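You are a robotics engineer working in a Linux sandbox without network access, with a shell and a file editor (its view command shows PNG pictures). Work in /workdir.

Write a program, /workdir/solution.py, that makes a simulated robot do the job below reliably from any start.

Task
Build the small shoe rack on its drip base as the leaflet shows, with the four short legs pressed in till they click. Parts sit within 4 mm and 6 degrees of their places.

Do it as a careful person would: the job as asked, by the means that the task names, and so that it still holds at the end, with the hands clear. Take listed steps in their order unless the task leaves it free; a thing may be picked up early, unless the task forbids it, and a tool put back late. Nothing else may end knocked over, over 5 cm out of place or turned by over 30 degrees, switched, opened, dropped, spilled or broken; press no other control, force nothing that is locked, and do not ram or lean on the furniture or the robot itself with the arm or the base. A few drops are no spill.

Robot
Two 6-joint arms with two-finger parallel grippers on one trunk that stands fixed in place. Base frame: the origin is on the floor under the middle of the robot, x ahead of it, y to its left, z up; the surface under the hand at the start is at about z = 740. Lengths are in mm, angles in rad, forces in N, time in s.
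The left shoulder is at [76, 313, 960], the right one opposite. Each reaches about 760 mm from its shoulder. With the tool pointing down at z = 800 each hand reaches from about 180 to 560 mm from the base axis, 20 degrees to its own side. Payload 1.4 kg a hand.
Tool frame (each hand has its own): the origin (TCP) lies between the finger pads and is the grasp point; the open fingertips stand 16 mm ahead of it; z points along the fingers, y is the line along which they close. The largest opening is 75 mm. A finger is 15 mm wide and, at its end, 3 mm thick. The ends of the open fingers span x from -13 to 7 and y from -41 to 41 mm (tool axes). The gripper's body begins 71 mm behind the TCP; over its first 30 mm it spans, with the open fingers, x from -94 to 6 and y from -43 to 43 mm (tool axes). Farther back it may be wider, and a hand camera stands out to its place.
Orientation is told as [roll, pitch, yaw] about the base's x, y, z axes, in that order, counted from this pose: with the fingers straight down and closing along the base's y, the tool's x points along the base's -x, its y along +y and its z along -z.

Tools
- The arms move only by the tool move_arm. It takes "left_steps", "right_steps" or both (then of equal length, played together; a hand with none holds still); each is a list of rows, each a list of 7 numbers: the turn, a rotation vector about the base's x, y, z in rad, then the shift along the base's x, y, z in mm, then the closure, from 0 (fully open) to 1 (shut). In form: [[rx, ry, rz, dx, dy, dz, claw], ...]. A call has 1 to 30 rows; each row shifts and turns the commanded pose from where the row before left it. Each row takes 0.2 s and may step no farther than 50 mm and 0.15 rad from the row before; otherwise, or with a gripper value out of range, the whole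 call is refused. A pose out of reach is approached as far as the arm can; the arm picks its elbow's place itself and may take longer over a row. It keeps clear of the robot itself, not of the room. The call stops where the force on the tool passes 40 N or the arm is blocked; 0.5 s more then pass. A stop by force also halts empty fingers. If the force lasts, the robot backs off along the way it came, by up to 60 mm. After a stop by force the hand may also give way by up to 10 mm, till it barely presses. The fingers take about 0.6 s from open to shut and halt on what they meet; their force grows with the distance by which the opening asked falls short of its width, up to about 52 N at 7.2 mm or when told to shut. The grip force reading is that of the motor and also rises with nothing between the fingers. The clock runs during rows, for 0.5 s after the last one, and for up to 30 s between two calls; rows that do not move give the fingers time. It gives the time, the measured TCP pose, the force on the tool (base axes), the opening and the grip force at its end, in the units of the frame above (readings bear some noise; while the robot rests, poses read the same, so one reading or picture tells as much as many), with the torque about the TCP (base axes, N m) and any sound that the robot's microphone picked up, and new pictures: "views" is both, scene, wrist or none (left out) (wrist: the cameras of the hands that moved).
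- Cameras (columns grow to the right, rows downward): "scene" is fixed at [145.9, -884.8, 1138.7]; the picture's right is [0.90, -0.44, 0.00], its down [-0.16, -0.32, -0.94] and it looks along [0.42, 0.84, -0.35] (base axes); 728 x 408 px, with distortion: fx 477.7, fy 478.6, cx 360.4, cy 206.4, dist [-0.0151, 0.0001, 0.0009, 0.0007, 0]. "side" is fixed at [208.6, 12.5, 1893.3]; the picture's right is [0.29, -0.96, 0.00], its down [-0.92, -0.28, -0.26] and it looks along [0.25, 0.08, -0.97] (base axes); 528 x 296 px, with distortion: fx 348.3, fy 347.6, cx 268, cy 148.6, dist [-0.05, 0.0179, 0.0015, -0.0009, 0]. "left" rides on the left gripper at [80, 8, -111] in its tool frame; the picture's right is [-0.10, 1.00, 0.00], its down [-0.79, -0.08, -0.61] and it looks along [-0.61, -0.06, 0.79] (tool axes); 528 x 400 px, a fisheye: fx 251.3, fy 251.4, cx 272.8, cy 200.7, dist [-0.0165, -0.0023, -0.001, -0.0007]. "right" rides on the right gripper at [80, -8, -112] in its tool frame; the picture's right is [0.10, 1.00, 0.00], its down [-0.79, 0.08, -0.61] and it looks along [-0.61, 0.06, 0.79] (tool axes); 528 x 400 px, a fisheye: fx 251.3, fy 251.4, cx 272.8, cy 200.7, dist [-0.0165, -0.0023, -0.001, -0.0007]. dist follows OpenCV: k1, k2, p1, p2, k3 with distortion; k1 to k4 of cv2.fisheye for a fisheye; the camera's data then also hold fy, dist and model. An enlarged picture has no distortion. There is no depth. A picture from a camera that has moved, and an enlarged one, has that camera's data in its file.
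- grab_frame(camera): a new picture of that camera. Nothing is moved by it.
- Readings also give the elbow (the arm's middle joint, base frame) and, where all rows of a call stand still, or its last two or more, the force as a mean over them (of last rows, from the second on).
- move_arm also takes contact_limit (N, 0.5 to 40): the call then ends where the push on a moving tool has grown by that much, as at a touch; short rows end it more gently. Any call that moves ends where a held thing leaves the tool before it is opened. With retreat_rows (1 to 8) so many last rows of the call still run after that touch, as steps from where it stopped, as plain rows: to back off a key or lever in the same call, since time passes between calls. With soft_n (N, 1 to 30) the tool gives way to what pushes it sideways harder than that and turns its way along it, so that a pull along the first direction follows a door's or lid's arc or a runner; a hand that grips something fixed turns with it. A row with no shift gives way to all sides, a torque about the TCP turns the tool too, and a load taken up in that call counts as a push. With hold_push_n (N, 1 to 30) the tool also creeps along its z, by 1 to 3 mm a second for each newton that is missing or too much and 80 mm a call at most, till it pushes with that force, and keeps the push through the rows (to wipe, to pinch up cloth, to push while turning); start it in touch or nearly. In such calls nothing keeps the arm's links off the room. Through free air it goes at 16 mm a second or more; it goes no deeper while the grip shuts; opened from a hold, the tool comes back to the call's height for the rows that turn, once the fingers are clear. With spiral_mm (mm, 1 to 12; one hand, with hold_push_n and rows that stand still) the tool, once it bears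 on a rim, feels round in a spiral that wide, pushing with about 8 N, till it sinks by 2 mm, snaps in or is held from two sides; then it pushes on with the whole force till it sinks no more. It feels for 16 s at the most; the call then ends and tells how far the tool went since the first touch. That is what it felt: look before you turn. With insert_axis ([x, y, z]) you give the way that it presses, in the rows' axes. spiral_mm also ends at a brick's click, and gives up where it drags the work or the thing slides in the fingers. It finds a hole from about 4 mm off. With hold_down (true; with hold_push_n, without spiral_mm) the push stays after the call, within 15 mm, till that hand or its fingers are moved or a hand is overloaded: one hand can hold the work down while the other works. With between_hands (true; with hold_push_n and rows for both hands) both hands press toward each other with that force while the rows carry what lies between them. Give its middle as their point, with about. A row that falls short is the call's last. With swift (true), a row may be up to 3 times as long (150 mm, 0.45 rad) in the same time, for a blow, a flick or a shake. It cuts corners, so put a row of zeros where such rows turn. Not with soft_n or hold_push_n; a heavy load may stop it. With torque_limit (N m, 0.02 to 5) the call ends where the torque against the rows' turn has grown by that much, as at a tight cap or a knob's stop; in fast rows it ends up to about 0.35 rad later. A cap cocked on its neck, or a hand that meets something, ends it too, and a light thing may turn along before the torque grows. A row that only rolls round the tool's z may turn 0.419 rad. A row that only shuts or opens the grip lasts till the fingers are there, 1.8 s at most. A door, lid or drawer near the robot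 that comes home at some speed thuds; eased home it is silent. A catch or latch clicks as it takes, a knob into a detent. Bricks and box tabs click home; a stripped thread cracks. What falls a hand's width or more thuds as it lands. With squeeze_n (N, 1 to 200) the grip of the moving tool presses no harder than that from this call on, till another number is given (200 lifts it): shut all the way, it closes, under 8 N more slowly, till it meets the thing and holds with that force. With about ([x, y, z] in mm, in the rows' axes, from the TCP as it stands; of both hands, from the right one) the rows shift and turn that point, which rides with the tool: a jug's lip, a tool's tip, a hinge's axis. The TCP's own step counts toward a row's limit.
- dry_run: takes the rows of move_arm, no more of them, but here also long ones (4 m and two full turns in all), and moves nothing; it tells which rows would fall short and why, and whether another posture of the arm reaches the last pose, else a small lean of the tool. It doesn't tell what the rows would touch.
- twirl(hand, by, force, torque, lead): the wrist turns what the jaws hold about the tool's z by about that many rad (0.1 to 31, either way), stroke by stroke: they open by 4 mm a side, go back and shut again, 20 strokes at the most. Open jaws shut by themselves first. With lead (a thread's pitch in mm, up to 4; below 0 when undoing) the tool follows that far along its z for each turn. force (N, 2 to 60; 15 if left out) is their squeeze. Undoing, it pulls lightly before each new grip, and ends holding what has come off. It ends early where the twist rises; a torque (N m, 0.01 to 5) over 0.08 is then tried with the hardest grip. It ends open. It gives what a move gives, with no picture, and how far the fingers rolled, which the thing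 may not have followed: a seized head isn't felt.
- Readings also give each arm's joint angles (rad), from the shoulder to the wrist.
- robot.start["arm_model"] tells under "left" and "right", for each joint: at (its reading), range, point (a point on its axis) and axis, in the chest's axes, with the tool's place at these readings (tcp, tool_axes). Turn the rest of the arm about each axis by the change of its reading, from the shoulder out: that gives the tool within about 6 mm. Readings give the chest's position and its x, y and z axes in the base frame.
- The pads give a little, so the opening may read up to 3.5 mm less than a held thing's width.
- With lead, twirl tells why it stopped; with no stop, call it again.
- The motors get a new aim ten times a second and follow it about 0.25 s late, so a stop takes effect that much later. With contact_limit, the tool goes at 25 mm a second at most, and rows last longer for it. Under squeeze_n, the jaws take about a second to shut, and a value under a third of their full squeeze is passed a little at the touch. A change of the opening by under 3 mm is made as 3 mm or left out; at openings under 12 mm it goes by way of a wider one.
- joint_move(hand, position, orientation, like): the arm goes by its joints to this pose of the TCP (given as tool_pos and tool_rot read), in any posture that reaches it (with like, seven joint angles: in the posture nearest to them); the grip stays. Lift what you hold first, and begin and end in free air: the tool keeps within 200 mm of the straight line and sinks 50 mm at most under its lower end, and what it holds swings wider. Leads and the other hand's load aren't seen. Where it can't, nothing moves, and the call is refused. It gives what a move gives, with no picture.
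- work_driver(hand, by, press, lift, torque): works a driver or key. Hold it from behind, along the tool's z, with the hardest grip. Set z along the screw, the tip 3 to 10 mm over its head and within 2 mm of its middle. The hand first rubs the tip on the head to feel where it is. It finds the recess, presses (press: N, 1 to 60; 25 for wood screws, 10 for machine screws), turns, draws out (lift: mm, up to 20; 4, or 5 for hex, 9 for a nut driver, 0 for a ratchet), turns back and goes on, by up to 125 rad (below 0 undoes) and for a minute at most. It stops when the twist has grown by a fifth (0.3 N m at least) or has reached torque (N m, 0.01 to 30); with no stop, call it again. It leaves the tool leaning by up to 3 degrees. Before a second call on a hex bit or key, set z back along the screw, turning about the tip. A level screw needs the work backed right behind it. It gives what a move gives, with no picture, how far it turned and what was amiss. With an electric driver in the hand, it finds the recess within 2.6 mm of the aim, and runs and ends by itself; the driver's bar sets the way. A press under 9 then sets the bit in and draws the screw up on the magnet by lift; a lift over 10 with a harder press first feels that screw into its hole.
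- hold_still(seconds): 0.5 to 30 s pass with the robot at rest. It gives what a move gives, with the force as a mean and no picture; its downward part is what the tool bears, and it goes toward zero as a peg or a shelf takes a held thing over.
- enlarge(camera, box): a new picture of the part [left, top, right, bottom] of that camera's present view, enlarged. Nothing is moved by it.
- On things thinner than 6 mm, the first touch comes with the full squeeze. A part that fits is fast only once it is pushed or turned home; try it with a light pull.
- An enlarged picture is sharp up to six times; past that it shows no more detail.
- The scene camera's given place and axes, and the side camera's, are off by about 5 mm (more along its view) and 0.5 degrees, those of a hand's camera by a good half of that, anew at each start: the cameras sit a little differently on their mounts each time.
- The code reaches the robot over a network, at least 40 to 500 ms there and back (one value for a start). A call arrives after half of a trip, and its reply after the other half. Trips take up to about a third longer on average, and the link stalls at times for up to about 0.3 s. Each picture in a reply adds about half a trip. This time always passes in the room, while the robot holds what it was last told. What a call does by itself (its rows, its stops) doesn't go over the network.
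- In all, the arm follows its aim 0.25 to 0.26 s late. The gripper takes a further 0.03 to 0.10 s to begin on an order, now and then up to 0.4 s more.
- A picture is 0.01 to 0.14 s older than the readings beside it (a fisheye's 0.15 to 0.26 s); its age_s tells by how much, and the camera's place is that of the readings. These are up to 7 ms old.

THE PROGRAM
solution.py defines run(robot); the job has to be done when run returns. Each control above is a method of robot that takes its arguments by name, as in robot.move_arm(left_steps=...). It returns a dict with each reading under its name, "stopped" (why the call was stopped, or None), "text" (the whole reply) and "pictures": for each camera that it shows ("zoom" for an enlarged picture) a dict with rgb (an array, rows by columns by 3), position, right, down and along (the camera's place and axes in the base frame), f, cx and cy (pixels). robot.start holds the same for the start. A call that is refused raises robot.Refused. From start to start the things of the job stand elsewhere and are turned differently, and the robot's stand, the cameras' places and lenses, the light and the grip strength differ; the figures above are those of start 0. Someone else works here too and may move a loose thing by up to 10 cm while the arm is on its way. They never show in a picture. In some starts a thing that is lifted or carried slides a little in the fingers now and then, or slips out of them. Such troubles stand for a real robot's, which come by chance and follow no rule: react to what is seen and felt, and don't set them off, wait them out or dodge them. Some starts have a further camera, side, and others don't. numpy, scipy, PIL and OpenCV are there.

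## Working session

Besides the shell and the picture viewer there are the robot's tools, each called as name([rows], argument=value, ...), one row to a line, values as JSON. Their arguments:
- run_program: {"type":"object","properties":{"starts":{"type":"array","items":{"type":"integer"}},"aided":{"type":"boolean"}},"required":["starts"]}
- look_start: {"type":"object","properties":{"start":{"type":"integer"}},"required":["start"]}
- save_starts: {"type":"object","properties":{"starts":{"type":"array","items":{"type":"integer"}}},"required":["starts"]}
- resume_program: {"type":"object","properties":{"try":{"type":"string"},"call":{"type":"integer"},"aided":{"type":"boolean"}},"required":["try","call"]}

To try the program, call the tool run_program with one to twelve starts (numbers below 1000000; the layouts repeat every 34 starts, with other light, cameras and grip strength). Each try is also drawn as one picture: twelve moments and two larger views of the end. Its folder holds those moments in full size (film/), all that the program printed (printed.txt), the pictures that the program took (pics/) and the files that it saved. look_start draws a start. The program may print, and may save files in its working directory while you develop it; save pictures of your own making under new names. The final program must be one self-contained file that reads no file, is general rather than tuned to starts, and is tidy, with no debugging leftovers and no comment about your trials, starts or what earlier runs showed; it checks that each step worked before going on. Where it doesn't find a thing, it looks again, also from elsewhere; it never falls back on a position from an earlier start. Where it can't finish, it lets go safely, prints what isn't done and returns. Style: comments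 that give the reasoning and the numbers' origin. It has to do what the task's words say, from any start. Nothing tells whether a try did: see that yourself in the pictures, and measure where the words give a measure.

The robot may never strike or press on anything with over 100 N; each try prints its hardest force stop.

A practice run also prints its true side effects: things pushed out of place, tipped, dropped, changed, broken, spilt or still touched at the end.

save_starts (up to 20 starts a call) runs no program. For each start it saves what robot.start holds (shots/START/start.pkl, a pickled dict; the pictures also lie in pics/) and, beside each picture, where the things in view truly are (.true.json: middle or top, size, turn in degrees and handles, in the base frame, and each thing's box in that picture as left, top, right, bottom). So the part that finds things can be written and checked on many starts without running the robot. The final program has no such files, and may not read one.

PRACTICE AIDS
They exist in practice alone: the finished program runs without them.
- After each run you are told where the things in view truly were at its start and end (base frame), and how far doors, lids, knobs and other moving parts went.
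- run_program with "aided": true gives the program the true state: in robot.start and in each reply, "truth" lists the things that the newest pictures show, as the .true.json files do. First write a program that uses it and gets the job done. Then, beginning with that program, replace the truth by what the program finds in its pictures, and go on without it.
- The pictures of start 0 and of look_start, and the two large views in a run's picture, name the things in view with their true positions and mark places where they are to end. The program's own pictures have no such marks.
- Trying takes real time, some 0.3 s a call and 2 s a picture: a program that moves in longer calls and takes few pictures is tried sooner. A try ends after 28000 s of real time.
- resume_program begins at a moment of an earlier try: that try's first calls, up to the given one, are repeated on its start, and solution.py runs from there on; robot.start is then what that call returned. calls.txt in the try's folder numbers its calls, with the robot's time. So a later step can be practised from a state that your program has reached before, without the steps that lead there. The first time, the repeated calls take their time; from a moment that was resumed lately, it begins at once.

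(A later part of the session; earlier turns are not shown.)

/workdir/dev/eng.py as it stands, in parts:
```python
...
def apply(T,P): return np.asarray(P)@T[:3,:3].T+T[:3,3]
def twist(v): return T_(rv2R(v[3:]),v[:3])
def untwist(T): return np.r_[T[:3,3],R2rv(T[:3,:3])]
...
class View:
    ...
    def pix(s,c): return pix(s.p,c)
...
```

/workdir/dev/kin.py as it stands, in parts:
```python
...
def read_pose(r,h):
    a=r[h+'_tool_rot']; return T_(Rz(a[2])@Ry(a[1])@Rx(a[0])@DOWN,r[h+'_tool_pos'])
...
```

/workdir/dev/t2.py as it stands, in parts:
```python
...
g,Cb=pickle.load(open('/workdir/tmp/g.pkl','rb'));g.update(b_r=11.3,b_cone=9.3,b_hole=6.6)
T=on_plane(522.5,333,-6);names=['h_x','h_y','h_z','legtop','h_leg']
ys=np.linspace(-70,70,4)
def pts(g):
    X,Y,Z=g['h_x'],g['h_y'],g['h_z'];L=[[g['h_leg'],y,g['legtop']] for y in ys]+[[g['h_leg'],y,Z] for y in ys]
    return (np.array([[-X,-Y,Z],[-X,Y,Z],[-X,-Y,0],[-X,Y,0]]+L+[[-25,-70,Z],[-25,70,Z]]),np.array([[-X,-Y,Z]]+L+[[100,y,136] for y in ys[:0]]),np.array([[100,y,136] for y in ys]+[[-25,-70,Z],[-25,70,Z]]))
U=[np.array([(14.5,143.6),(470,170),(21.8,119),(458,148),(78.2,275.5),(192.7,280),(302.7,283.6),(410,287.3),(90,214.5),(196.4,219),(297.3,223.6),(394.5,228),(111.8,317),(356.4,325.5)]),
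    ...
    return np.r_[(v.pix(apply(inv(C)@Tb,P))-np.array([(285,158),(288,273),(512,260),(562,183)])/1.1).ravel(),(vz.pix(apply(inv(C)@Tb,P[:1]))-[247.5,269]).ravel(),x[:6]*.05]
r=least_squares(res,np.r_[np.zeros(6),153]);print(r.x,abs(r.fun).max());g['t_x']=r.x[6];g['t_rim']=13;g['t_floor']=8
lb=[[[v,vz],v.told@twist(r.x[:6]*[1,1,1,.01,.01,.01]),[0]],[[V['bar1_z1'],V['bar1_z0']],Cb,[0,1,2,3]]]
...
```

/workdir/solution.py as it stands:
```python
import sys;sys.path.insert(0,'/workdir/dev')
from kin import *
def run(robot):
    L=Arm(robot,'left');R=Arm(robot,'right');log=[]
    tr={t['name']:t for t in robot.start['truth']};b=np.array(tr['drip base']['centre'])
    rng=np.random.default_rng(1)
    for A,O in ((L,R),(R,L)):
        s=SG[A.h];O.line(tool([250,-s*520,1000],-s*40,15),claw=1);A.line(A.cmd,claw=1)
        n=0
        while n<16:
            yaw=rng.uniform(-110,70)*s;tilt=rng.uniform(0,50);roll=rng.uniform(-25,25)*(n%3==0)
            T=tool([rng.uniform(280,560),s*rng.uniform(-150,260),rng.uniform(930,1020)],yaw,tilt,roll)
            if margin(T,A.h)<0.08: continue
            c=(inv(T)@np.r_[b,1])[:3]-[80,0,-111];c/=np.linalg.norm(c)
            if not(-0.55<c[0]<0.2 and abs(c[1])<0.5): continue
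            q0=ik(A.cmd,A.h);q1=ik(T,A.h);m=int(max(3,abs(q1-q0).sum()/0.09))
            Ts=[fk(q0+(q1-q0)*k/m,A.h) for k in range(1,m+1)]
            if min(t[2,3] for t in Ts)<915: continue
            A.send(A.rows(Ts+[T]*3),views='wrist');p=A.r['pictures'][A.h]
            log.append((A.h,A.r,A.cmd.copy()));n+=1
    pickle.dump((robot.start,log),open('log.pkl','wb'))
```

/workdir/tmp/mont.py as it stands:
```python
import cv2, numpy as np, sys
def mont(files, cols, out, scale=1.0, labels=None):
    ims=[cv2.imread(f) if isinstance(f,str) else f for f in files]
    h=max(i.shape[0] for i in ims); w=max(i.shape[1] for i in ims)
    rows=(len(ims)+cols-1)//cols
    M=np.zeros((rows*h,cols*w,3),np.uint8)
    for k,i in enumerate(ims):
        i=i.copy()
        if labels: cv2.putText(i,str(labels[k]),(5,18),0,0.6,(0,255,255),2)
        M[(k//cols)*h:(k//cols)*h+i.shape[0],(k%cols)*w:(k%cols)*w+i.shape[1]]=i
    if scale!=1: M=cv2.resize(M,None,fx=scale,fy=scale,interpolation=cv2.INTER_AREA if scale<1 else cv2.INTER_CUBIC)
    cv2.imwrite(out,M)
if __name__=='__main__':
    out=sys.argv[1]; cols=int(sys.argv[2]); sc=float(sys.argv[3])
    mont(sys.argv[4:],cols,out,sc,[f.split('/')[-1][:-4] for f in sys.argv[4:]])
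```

View /workdir/tmp/a.png

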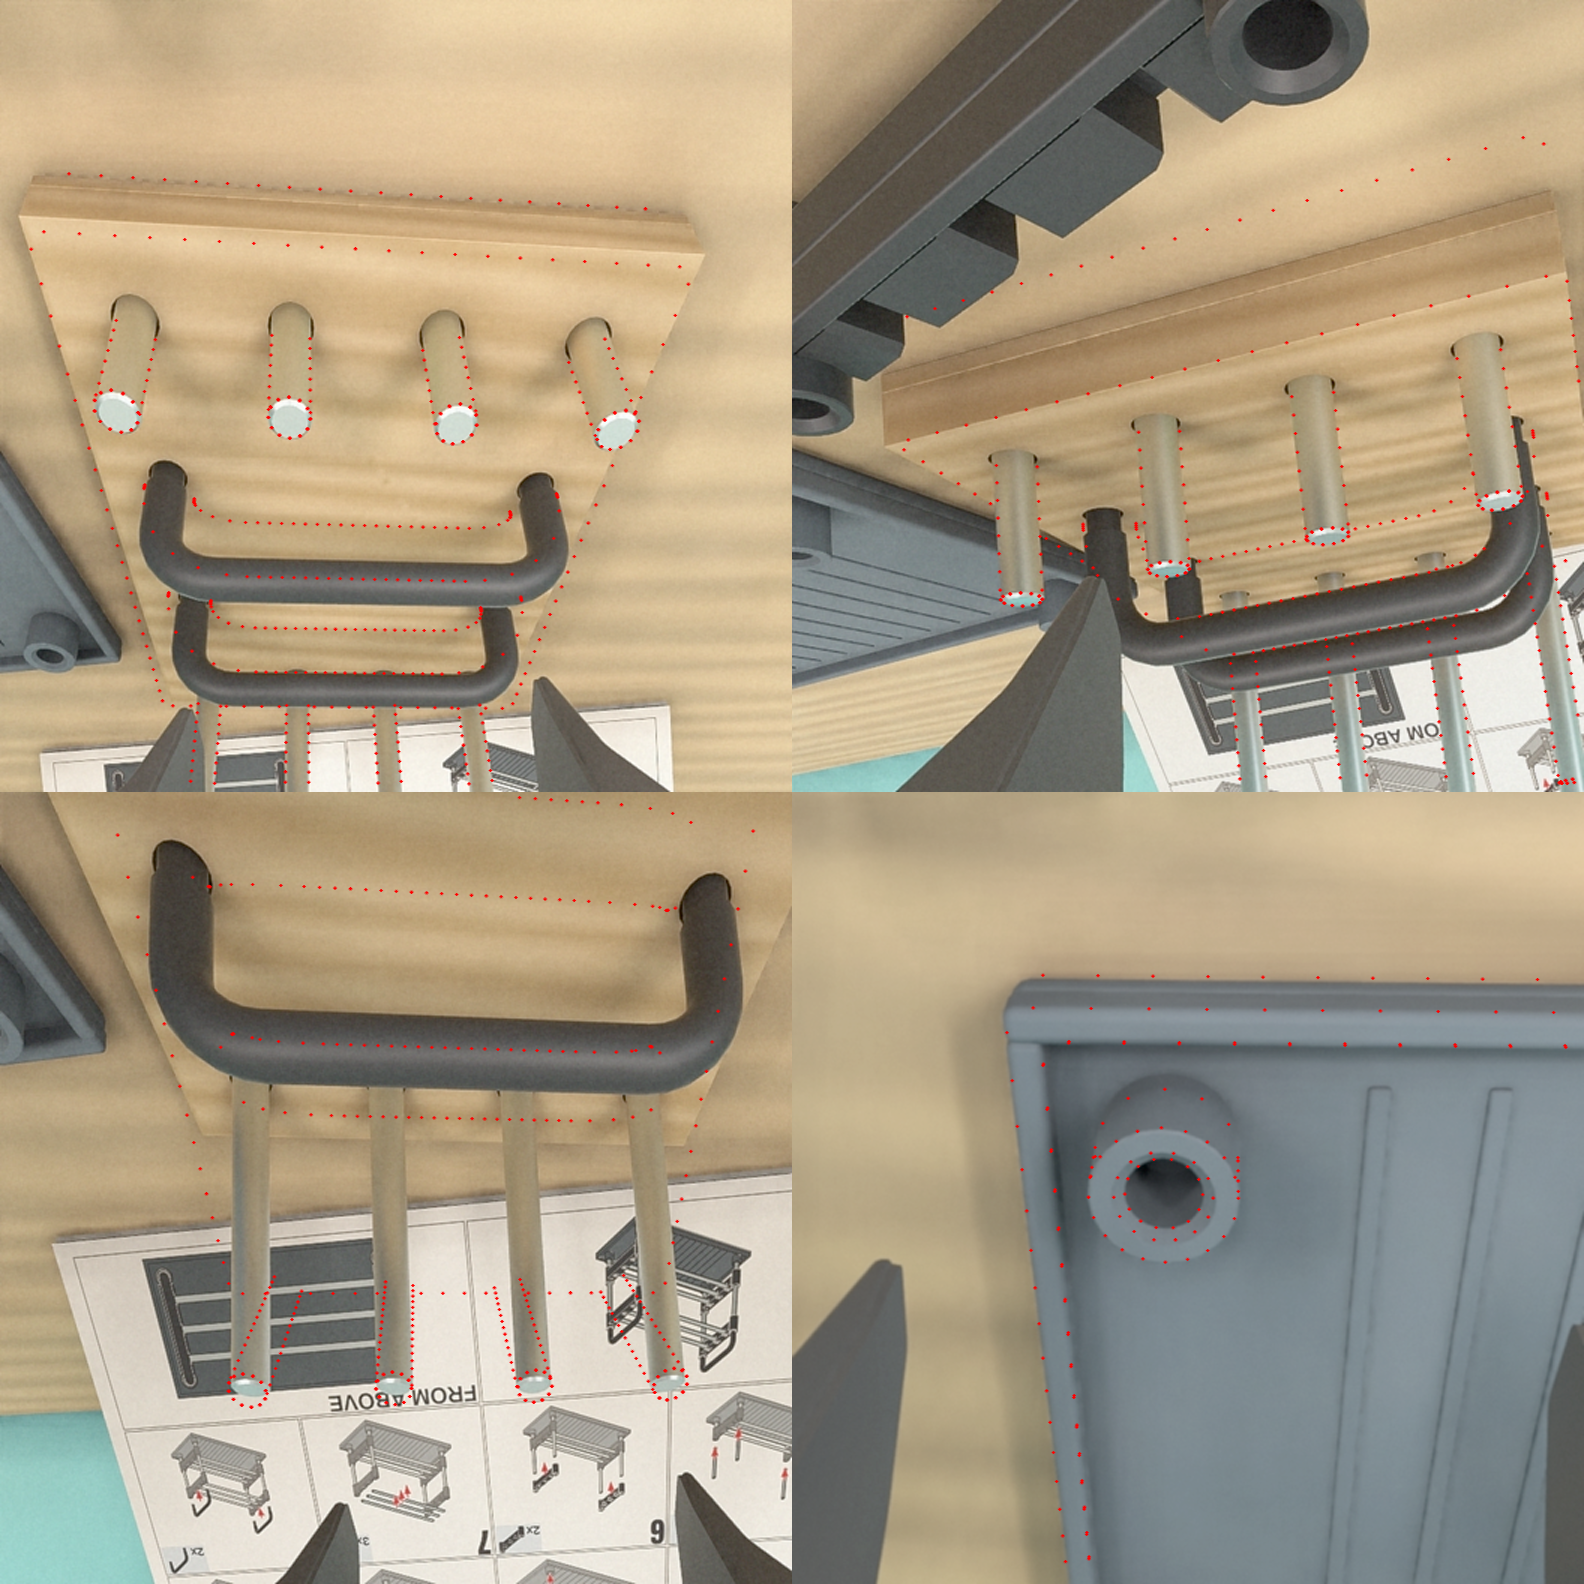

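run_program(starts=[8,18,25], aided=true)

```text
start 8: the program ran to its end; ended at 238 s after 48 calls; force stops 0; side effects: none; picture: runs/007_start8/film.png
truly, at the start (base frame, mm): drip base middle [437.0, 27.0, 754.0], turned 90.0 degrees; long post middle [547.0, 464.0, 811.0], turned -90.0 degrees; long post middle [547.0, 417.0, 811.0], turned -90.0 degrees; long post middle [547.0, 370.0, 811.0], turned -90.0 degrees; long post middle [547.0, 324.0, 811.0], turned -90.0 degrees; side bar middle [278.0, 167.0, 762.0], turned 159.0 degrees; side bar middle [225.0, -42.0, 762.0], turned 178.0 degrees; shelf rod middle [387.0, -206.0, 763.0], turned -10.0 degrees; shelf rod middle [381.0, -244.0, 763.0], turned -10.0 degrees; shelf rod middle [374.0, -281.0, 763.0], turned -10.0 degrees; side bar middle [459.0, 250.0, 762.0], turned -91.0 degrees; side bar middle [289.0, -25.0, 762.0], turned -4.0 degrees; shelf rod middle [367.0, -319.0, 763.0], turned -10.0 degrees; shelf rod middle [361.0, -356.0, 763.0], turned -10.0 degrees; shelf rod middle [354.0, -393.0, 763.0], turned -10.0 degrees; hoop handle middle [422.0, 394.0, 784.0], turned 0.0 degrees
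truly, at the end (base frame, mm): drip base middle [437.0, 27.0, 754.0], turned 90.0 degrees; long post middle [547.0, 464.0, 811.0], turned -90.0 degrees; long post middle [547.0, 417.0, 811.0], turned -90.0 degrees; long post middle [547.0, 370.0, 811.0], turned -90.0 degrees; long post middle [547.0, 324.0, 811.0], turned -90.0 degrees; side bar middle [278.0, 167.0, 762.0], turned 159.0 degrees; side bar middle [225.0, -42.0, 762.0], turned 178.0 degrees; shelf rod middle [387.0, -206.0, 763.0], turned -10.0 degrees; shelf rod middle [381.0, -244.0, 763.0], turned -10.0 degrees; shelf rod middle [374.0, -281.0, 763.0], turned -10.0 degrees; side bar middle [459.0, 250.0, 762.0], turned -91.0 degrees; side bar middle [289.0, -25.0, 762.0], turned -4.0 degrees; shelf rod middle [367.0, -319.0, 763.0], turned -10.0 degrees; shelf rod middle [361.0, -356.0, 763.0], turned -10.0 degrees; shelf rod middle [354.0, -393.0, 763.0], turned -10.0 degrees; hoop handle middle [422.0, 394.0, 784.0], turned 0.0 degrees

start 18: the program ran to its end; ended at 260 s after 54 calls; force stops 0; side effects: none; picture: runs/007_start18/film.png
truly, at the start (base frame, mm): drip base middle [474.0, 41.0, 754.0], turned -89.0 degrees; long post middle [488.0, 460.0, 811.0], turned -110.0 degrees; long post middle [472.0, 416.0, 811.0], turned -110.0 degrees; long post middle [455.0, 373.0, 811.0], turned -110.0 degrees; long post middle [439.0, 329.0, 811.0], turned -110.0 degrees; side bar middle [219.0, 142.0, 762.0], turned -13.0 degrees; side bar middle [240.0, -65.0, 762.0], turned -174.0 degrees; shelf rod middle [362.0, -227.0, 763.0], turned 4.0 degrees; shelf rod middle [364.0, -265.0, 763.0], turned 4.0 degrees; shelf rod middle [367.0, -303.0, 763.0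], turned 4.0 degrees; side bar middle [310.0, 168.0, 762.0], turned -165.0 degrees; side bar middle [311.0, -87.0, 762.0], turned 12.0 degrees; shelf rod middle [369.0, -341.0, 763.0], turned 4.0 degrees; shelf rod middle [372.0, -379.0, 763.0], turned 4.0 degrees; shelf rod middle [374.0, -417.0, 763.0], turned 4.0 degrees; hoop handle middle [346.0, 438.0, 784.0], turned -20.0 degrees
truly, at the end (base frame, mm): drip base middle [474.0, 41.0, 754.0], turned -89.0 degrees; long post middle [488.0, 460.0, 811.0], turned -110.0 degrees; long post middle [472.0, 416.0, 811.0], turned -110.0 degrees; long post middle [455.0, 373.0, 811.0], turned -110.0 degrees; long post middle [439.0, 329.0, 811.0], turned -110.0 degrees; side bar middle [219.0, 142.0, 762.0], turned -13.0 degrees; side bar middle [240.0, -65.0, 762.0], turned -174.0 degrees; shelf rod middle [362.0, -227.0, 763.0], turned 4.0 degrees; shelf rod middle [364.0, -265.0, 763.0], turned 4.0 degrees; shelf rod middle [367.0, -303.0, 763.0], turned 4.0 degrees; side bar middle [310.0, 168.0, 762.0], turned -165.0 degrees; side bar middle [311.0, -87.0, 762.0], turned 12.0 degrees; shelf rod middle [369.0, -341.0, 763.0], turned 4.0 degrees; shelf rod middle [372.0, -379.0, 763.0], turned 4.0 degrees; shelf rod middle [374.0, -417.0, 763.0], turned 4.0 degrees; hoop handle middle [346.0, 438.0, 784.0], turned -20.0 degrees

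start 25: the program ran to its end; ended at 242 s after 49 calls; force stops 0; side effects: none; picture: runs/007_start25/film.png
truly, at the start (base frame, mm): drip base middle [441.0, -11.0, 754.0], turned -94.0 degrees; long post middle [576.0, 413.0, 811.0], turned -95.0 degrees; long post middle [572.0, 367.0, 811.0], turned -95.0 degrees; long post middle [568.0, 320.0, 811.0], turned -95.0 degrees; long post middle [563.0, 274.0, 811.0], turned -95.0 degrees; side bar middle [226.0, 160.0, 762.0], turned -6.0 degrees; side bar middle [231.0, -130.0, 762.0], turned 176.0 degrees; shelf rod middle [427.0, -278.0, 763.0], turned -2.0 degrees; shelf rod middle [426.0, -316.0, 763.0], turned -2.0 degrees; shelf rod middle [424.0, -354.0, 763.0], turned -2.0 degrees; side bar middle [291.0, 111.0, 762.0], turned 173.0 degrees; side bar middle [292.0, -156.0, 762.0], turned 10.0 degrees; shelf rod middle [423.0, -392.0, 763.0], turned -2.0 degrees; shelf rod middle [422.0, -430.0, 763.0], turned -2.0 degrees; shelf rod middle [421.0, -468.0, 763.0], turned -2.0 degrees; hoop handle middle [445.0, 355.0, 784.0], turned -5.0 degrees
truly, at the end (base frame, mm): drip base middle [441.0, -11.0, 754.0], turned -94.0 degrees; long post middle [576.0, 413.0, 811.0], turned -95.0 degrees; long post middle [572.0, 367.0, 811.0], turned -95.0 degrees; long post middle [568.0, 320.0, 811.0], turned -95.0 degrees; long post middle [563.0, 274.0, 811.0], turned -95.0 degrees; side bar middle [226.0, 160.0, 762.0], turned -6.0 degrees; side bar middle [231.0, -130.0, 762.0], turned 176.0 degrees; shelf rod middle [427.0, -278.0, 763.0], turned -2.0 degrees; shelf rod middle [426.0, -316.0, 763.0], turned -2.0 degrees; shelf rod middle [424.0, -354.0, 763.0], turned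 -2.0 degrees; side bar middle [291.0, 111.0, 762.0], turned 173.0 degrees; side bar middle [292.0, -156.0, 762.0], turned 10.0 degrees; shelf rod middle [423.0, -392.0, 763.0], turned -2.0 degrees; shelf rod middle [422.0, -430.0, 763.0], turned -2.0 degrees; shelf rod middle [421.0, -468.0, 763.0], turned -2.0 degrees; hoop handle middle [445.0, 355.0, 784.0], turned -5.0 degrees
```

```bash
cd /workdir; ls -l --time-style=full-iso runs/007*/{solution.py,log.pkl} | awk '{print $7,$9}'
python3 - <<'E'
s=open('dev/t2.py').read()
s=s.replace("np.array([[100,y,136] for y in ys]+[[-25,-70,Z],[-25,70,Z]]))","np.array([[100,y,136] for y in ys]+[[g['h_b'],-70,Z],[g['h_b'],70,Z]]))").replace("'legtop','h_leg']\n","'legtop','h_leg','h_b']\n")
s=s.replace("g['t_rim']=13;g['t_floor']=8","g.update(t_rim=14,t_floor=8,t_r=12,t_th=5,t_hz=1.5,t_cone=8,t_x=155)")
open('dev/t2.py','w').write(s)
E
python3 dev/t2.py
```

```text
21:14:11.114014229 runs/007_start18/log.pkl
21:11:36.031614993 runs/007_start18/solution.py
21:13:55.506013570 runs/007_start25/log.pkl
21:11:35.249488273 runs/007_start25/solution.py
21:13:51.354013395 runs/007_start8/log.pkl
21:11:35.824641324 runs/007_start8/solution.py
[ -4.1   -2.81  -5.34  -8.44   4.51  -2.45   9.39  -1.58 -10.19  -5.98   1.73   3.67  -5.36  -4.82 -13.4  -13.57   5.01  -3.09 104.07  94.55  19.34  63.18 -79.2   43.46] 2.4004803610026215
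med 0.18 {'h_x': 103.98, 'h_y': 95.12, 'h_z': 21.84, 'h_leg': -79.05, 'h_a': -24.01, 'h_b': 40.91, 'legtop': 65.16, 'h_bend': 20.3, 'h_top': 72.37, 'h_r': 7.3, 'h_sh': 30.38, 'peg': 5.92, 'p_ch': 0.01}
[ -3.3  -11.67   5.39  -9.32   2.02   2.08 158.48] 1.251172422950475
med 0.48 {'t_x': 155.09, 't_r': 12.02, 't_floor': 14.42, 't_rim': 13.84, 't_th': 5.28, 't_hole': 6.26, 't_hz': 0.9, 't_cone': 7.79, 't_e': 0.27}
[-4.67 -3.48 -8.72 -5.77  2.73 -1.24]
[ -0.55   4.32 -15.17  -2.79   2.93   2.44]
[ -4.86   2.68 -12.49  -6.02   2.68  -1.41]
[ 5.47 -4.93  3.97 -3.52 -0.31  0.97]
[10.35  1.62 -0.72 -3.84 -0.64  3.19]
```

View /workdir/tmp/a.png

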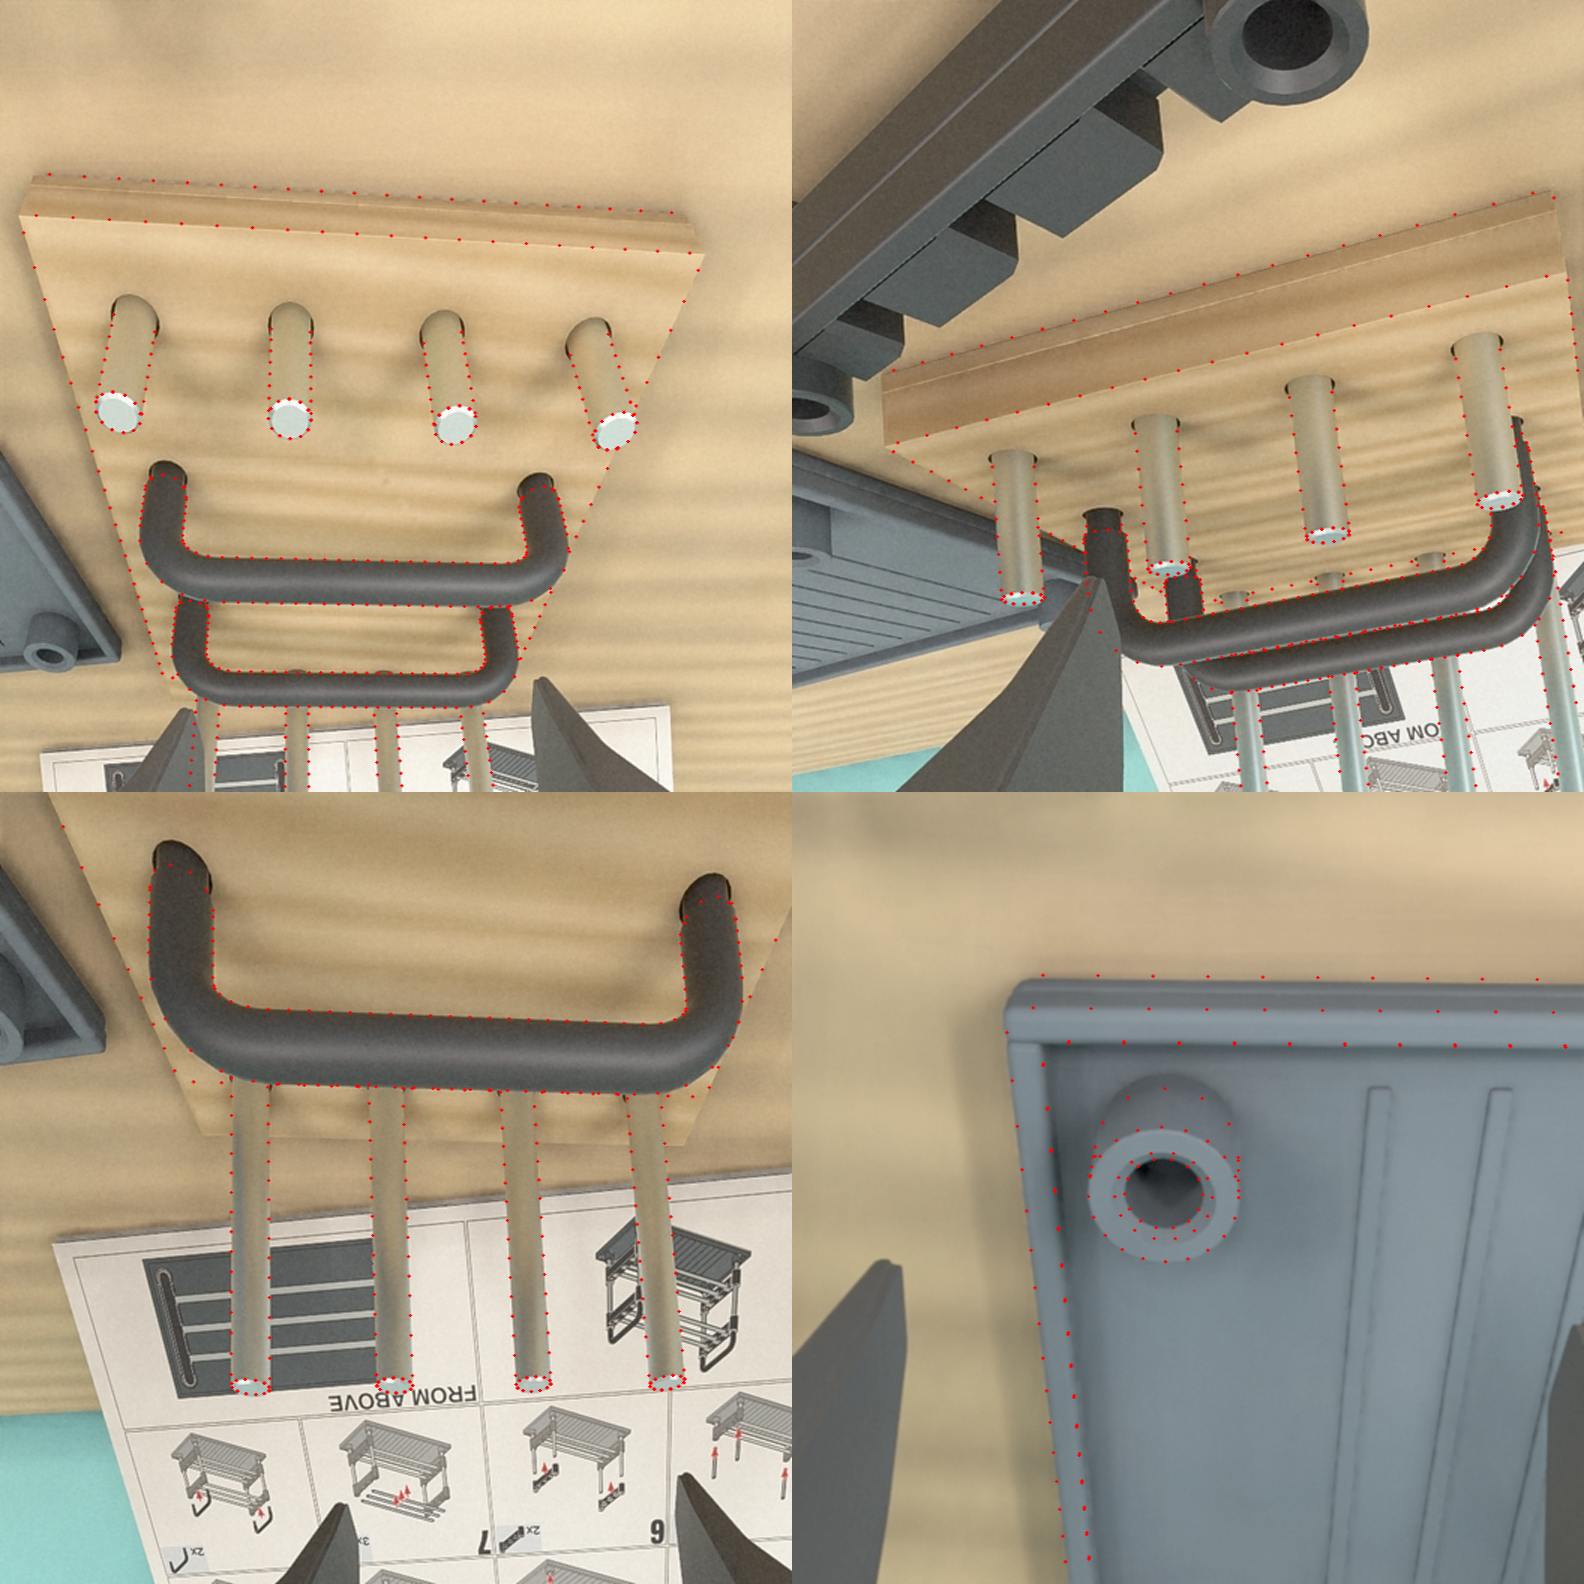

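```bash
cd /workdir; cat > dev/t3.py <<'E'
import sys;sys.path[:0]=['/workdir/dev','/workdir/tmp']
from shp import *
from mont import mont
# mean dark mask of the gripper over all starts, with a guessed finger outline on top
ims=[]
Z=np.array([16,13,0,-20,-40,-55,-66.]);XM=np.array([-5,-8,-15,-27,-46,-68,-94.]);XP=np.array([2,3,5,6,6,6,6.]);TH=np.array([2.5,3,5.5,11,20,27,30.])
for h in ('left','right'):
    acc=[];Xs=[]
    for s in range(34):
        d=pickle.load(open(f'/workdir/shots/{s}/start.pkl','rb'));p=d['pictures'][h];acc.append(p['rgb']);v=View(p);Xs.append(untwist(inv(read_pose(d,h))@v.told))
    X=twist(np.mean(Xs,0));print(np.mean(Xs,0).round(4).tolist(),np.std(Xs,0)*[1,1,1,57,57,57])
    im=cv2.resize((255*(np.median(acc,0)/255)**.6).astype(np.uint8)[:,:,::-1],None,fx=4,fy=4,interpolation=cv2.INTER_CUBIC)
    for k in (-1,1):
        for P in (np.c_[XM,k*37.5+0*Z,Z],np.c_[XP,k*(37.5+TH),Z],np.c_[XP,k*37.5+0*Z,Z]):
            for u in v.pix(apply(inv(X),P)): cv2.circle(im,tuple((u*4+1.5).astype(int)),3,(0,0,255),-1)
    ims.append(im[560:1300,360:1900])
mont(ims,1,'/workdir/tmp/a.png')
E
python3 dev/t3.py
```

```text
[80.013, 7.8083, -111.8373, -0.4965, -0.5477, 1.6016] [0.44 0.35 0.17 0.06 0.07 0.06]
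[80.0345, -7.8204, -111.6854, -0.5336, -0.4839, 1.4154] [0.34 0.57 0.17 0.07 0.07 0.07]
```

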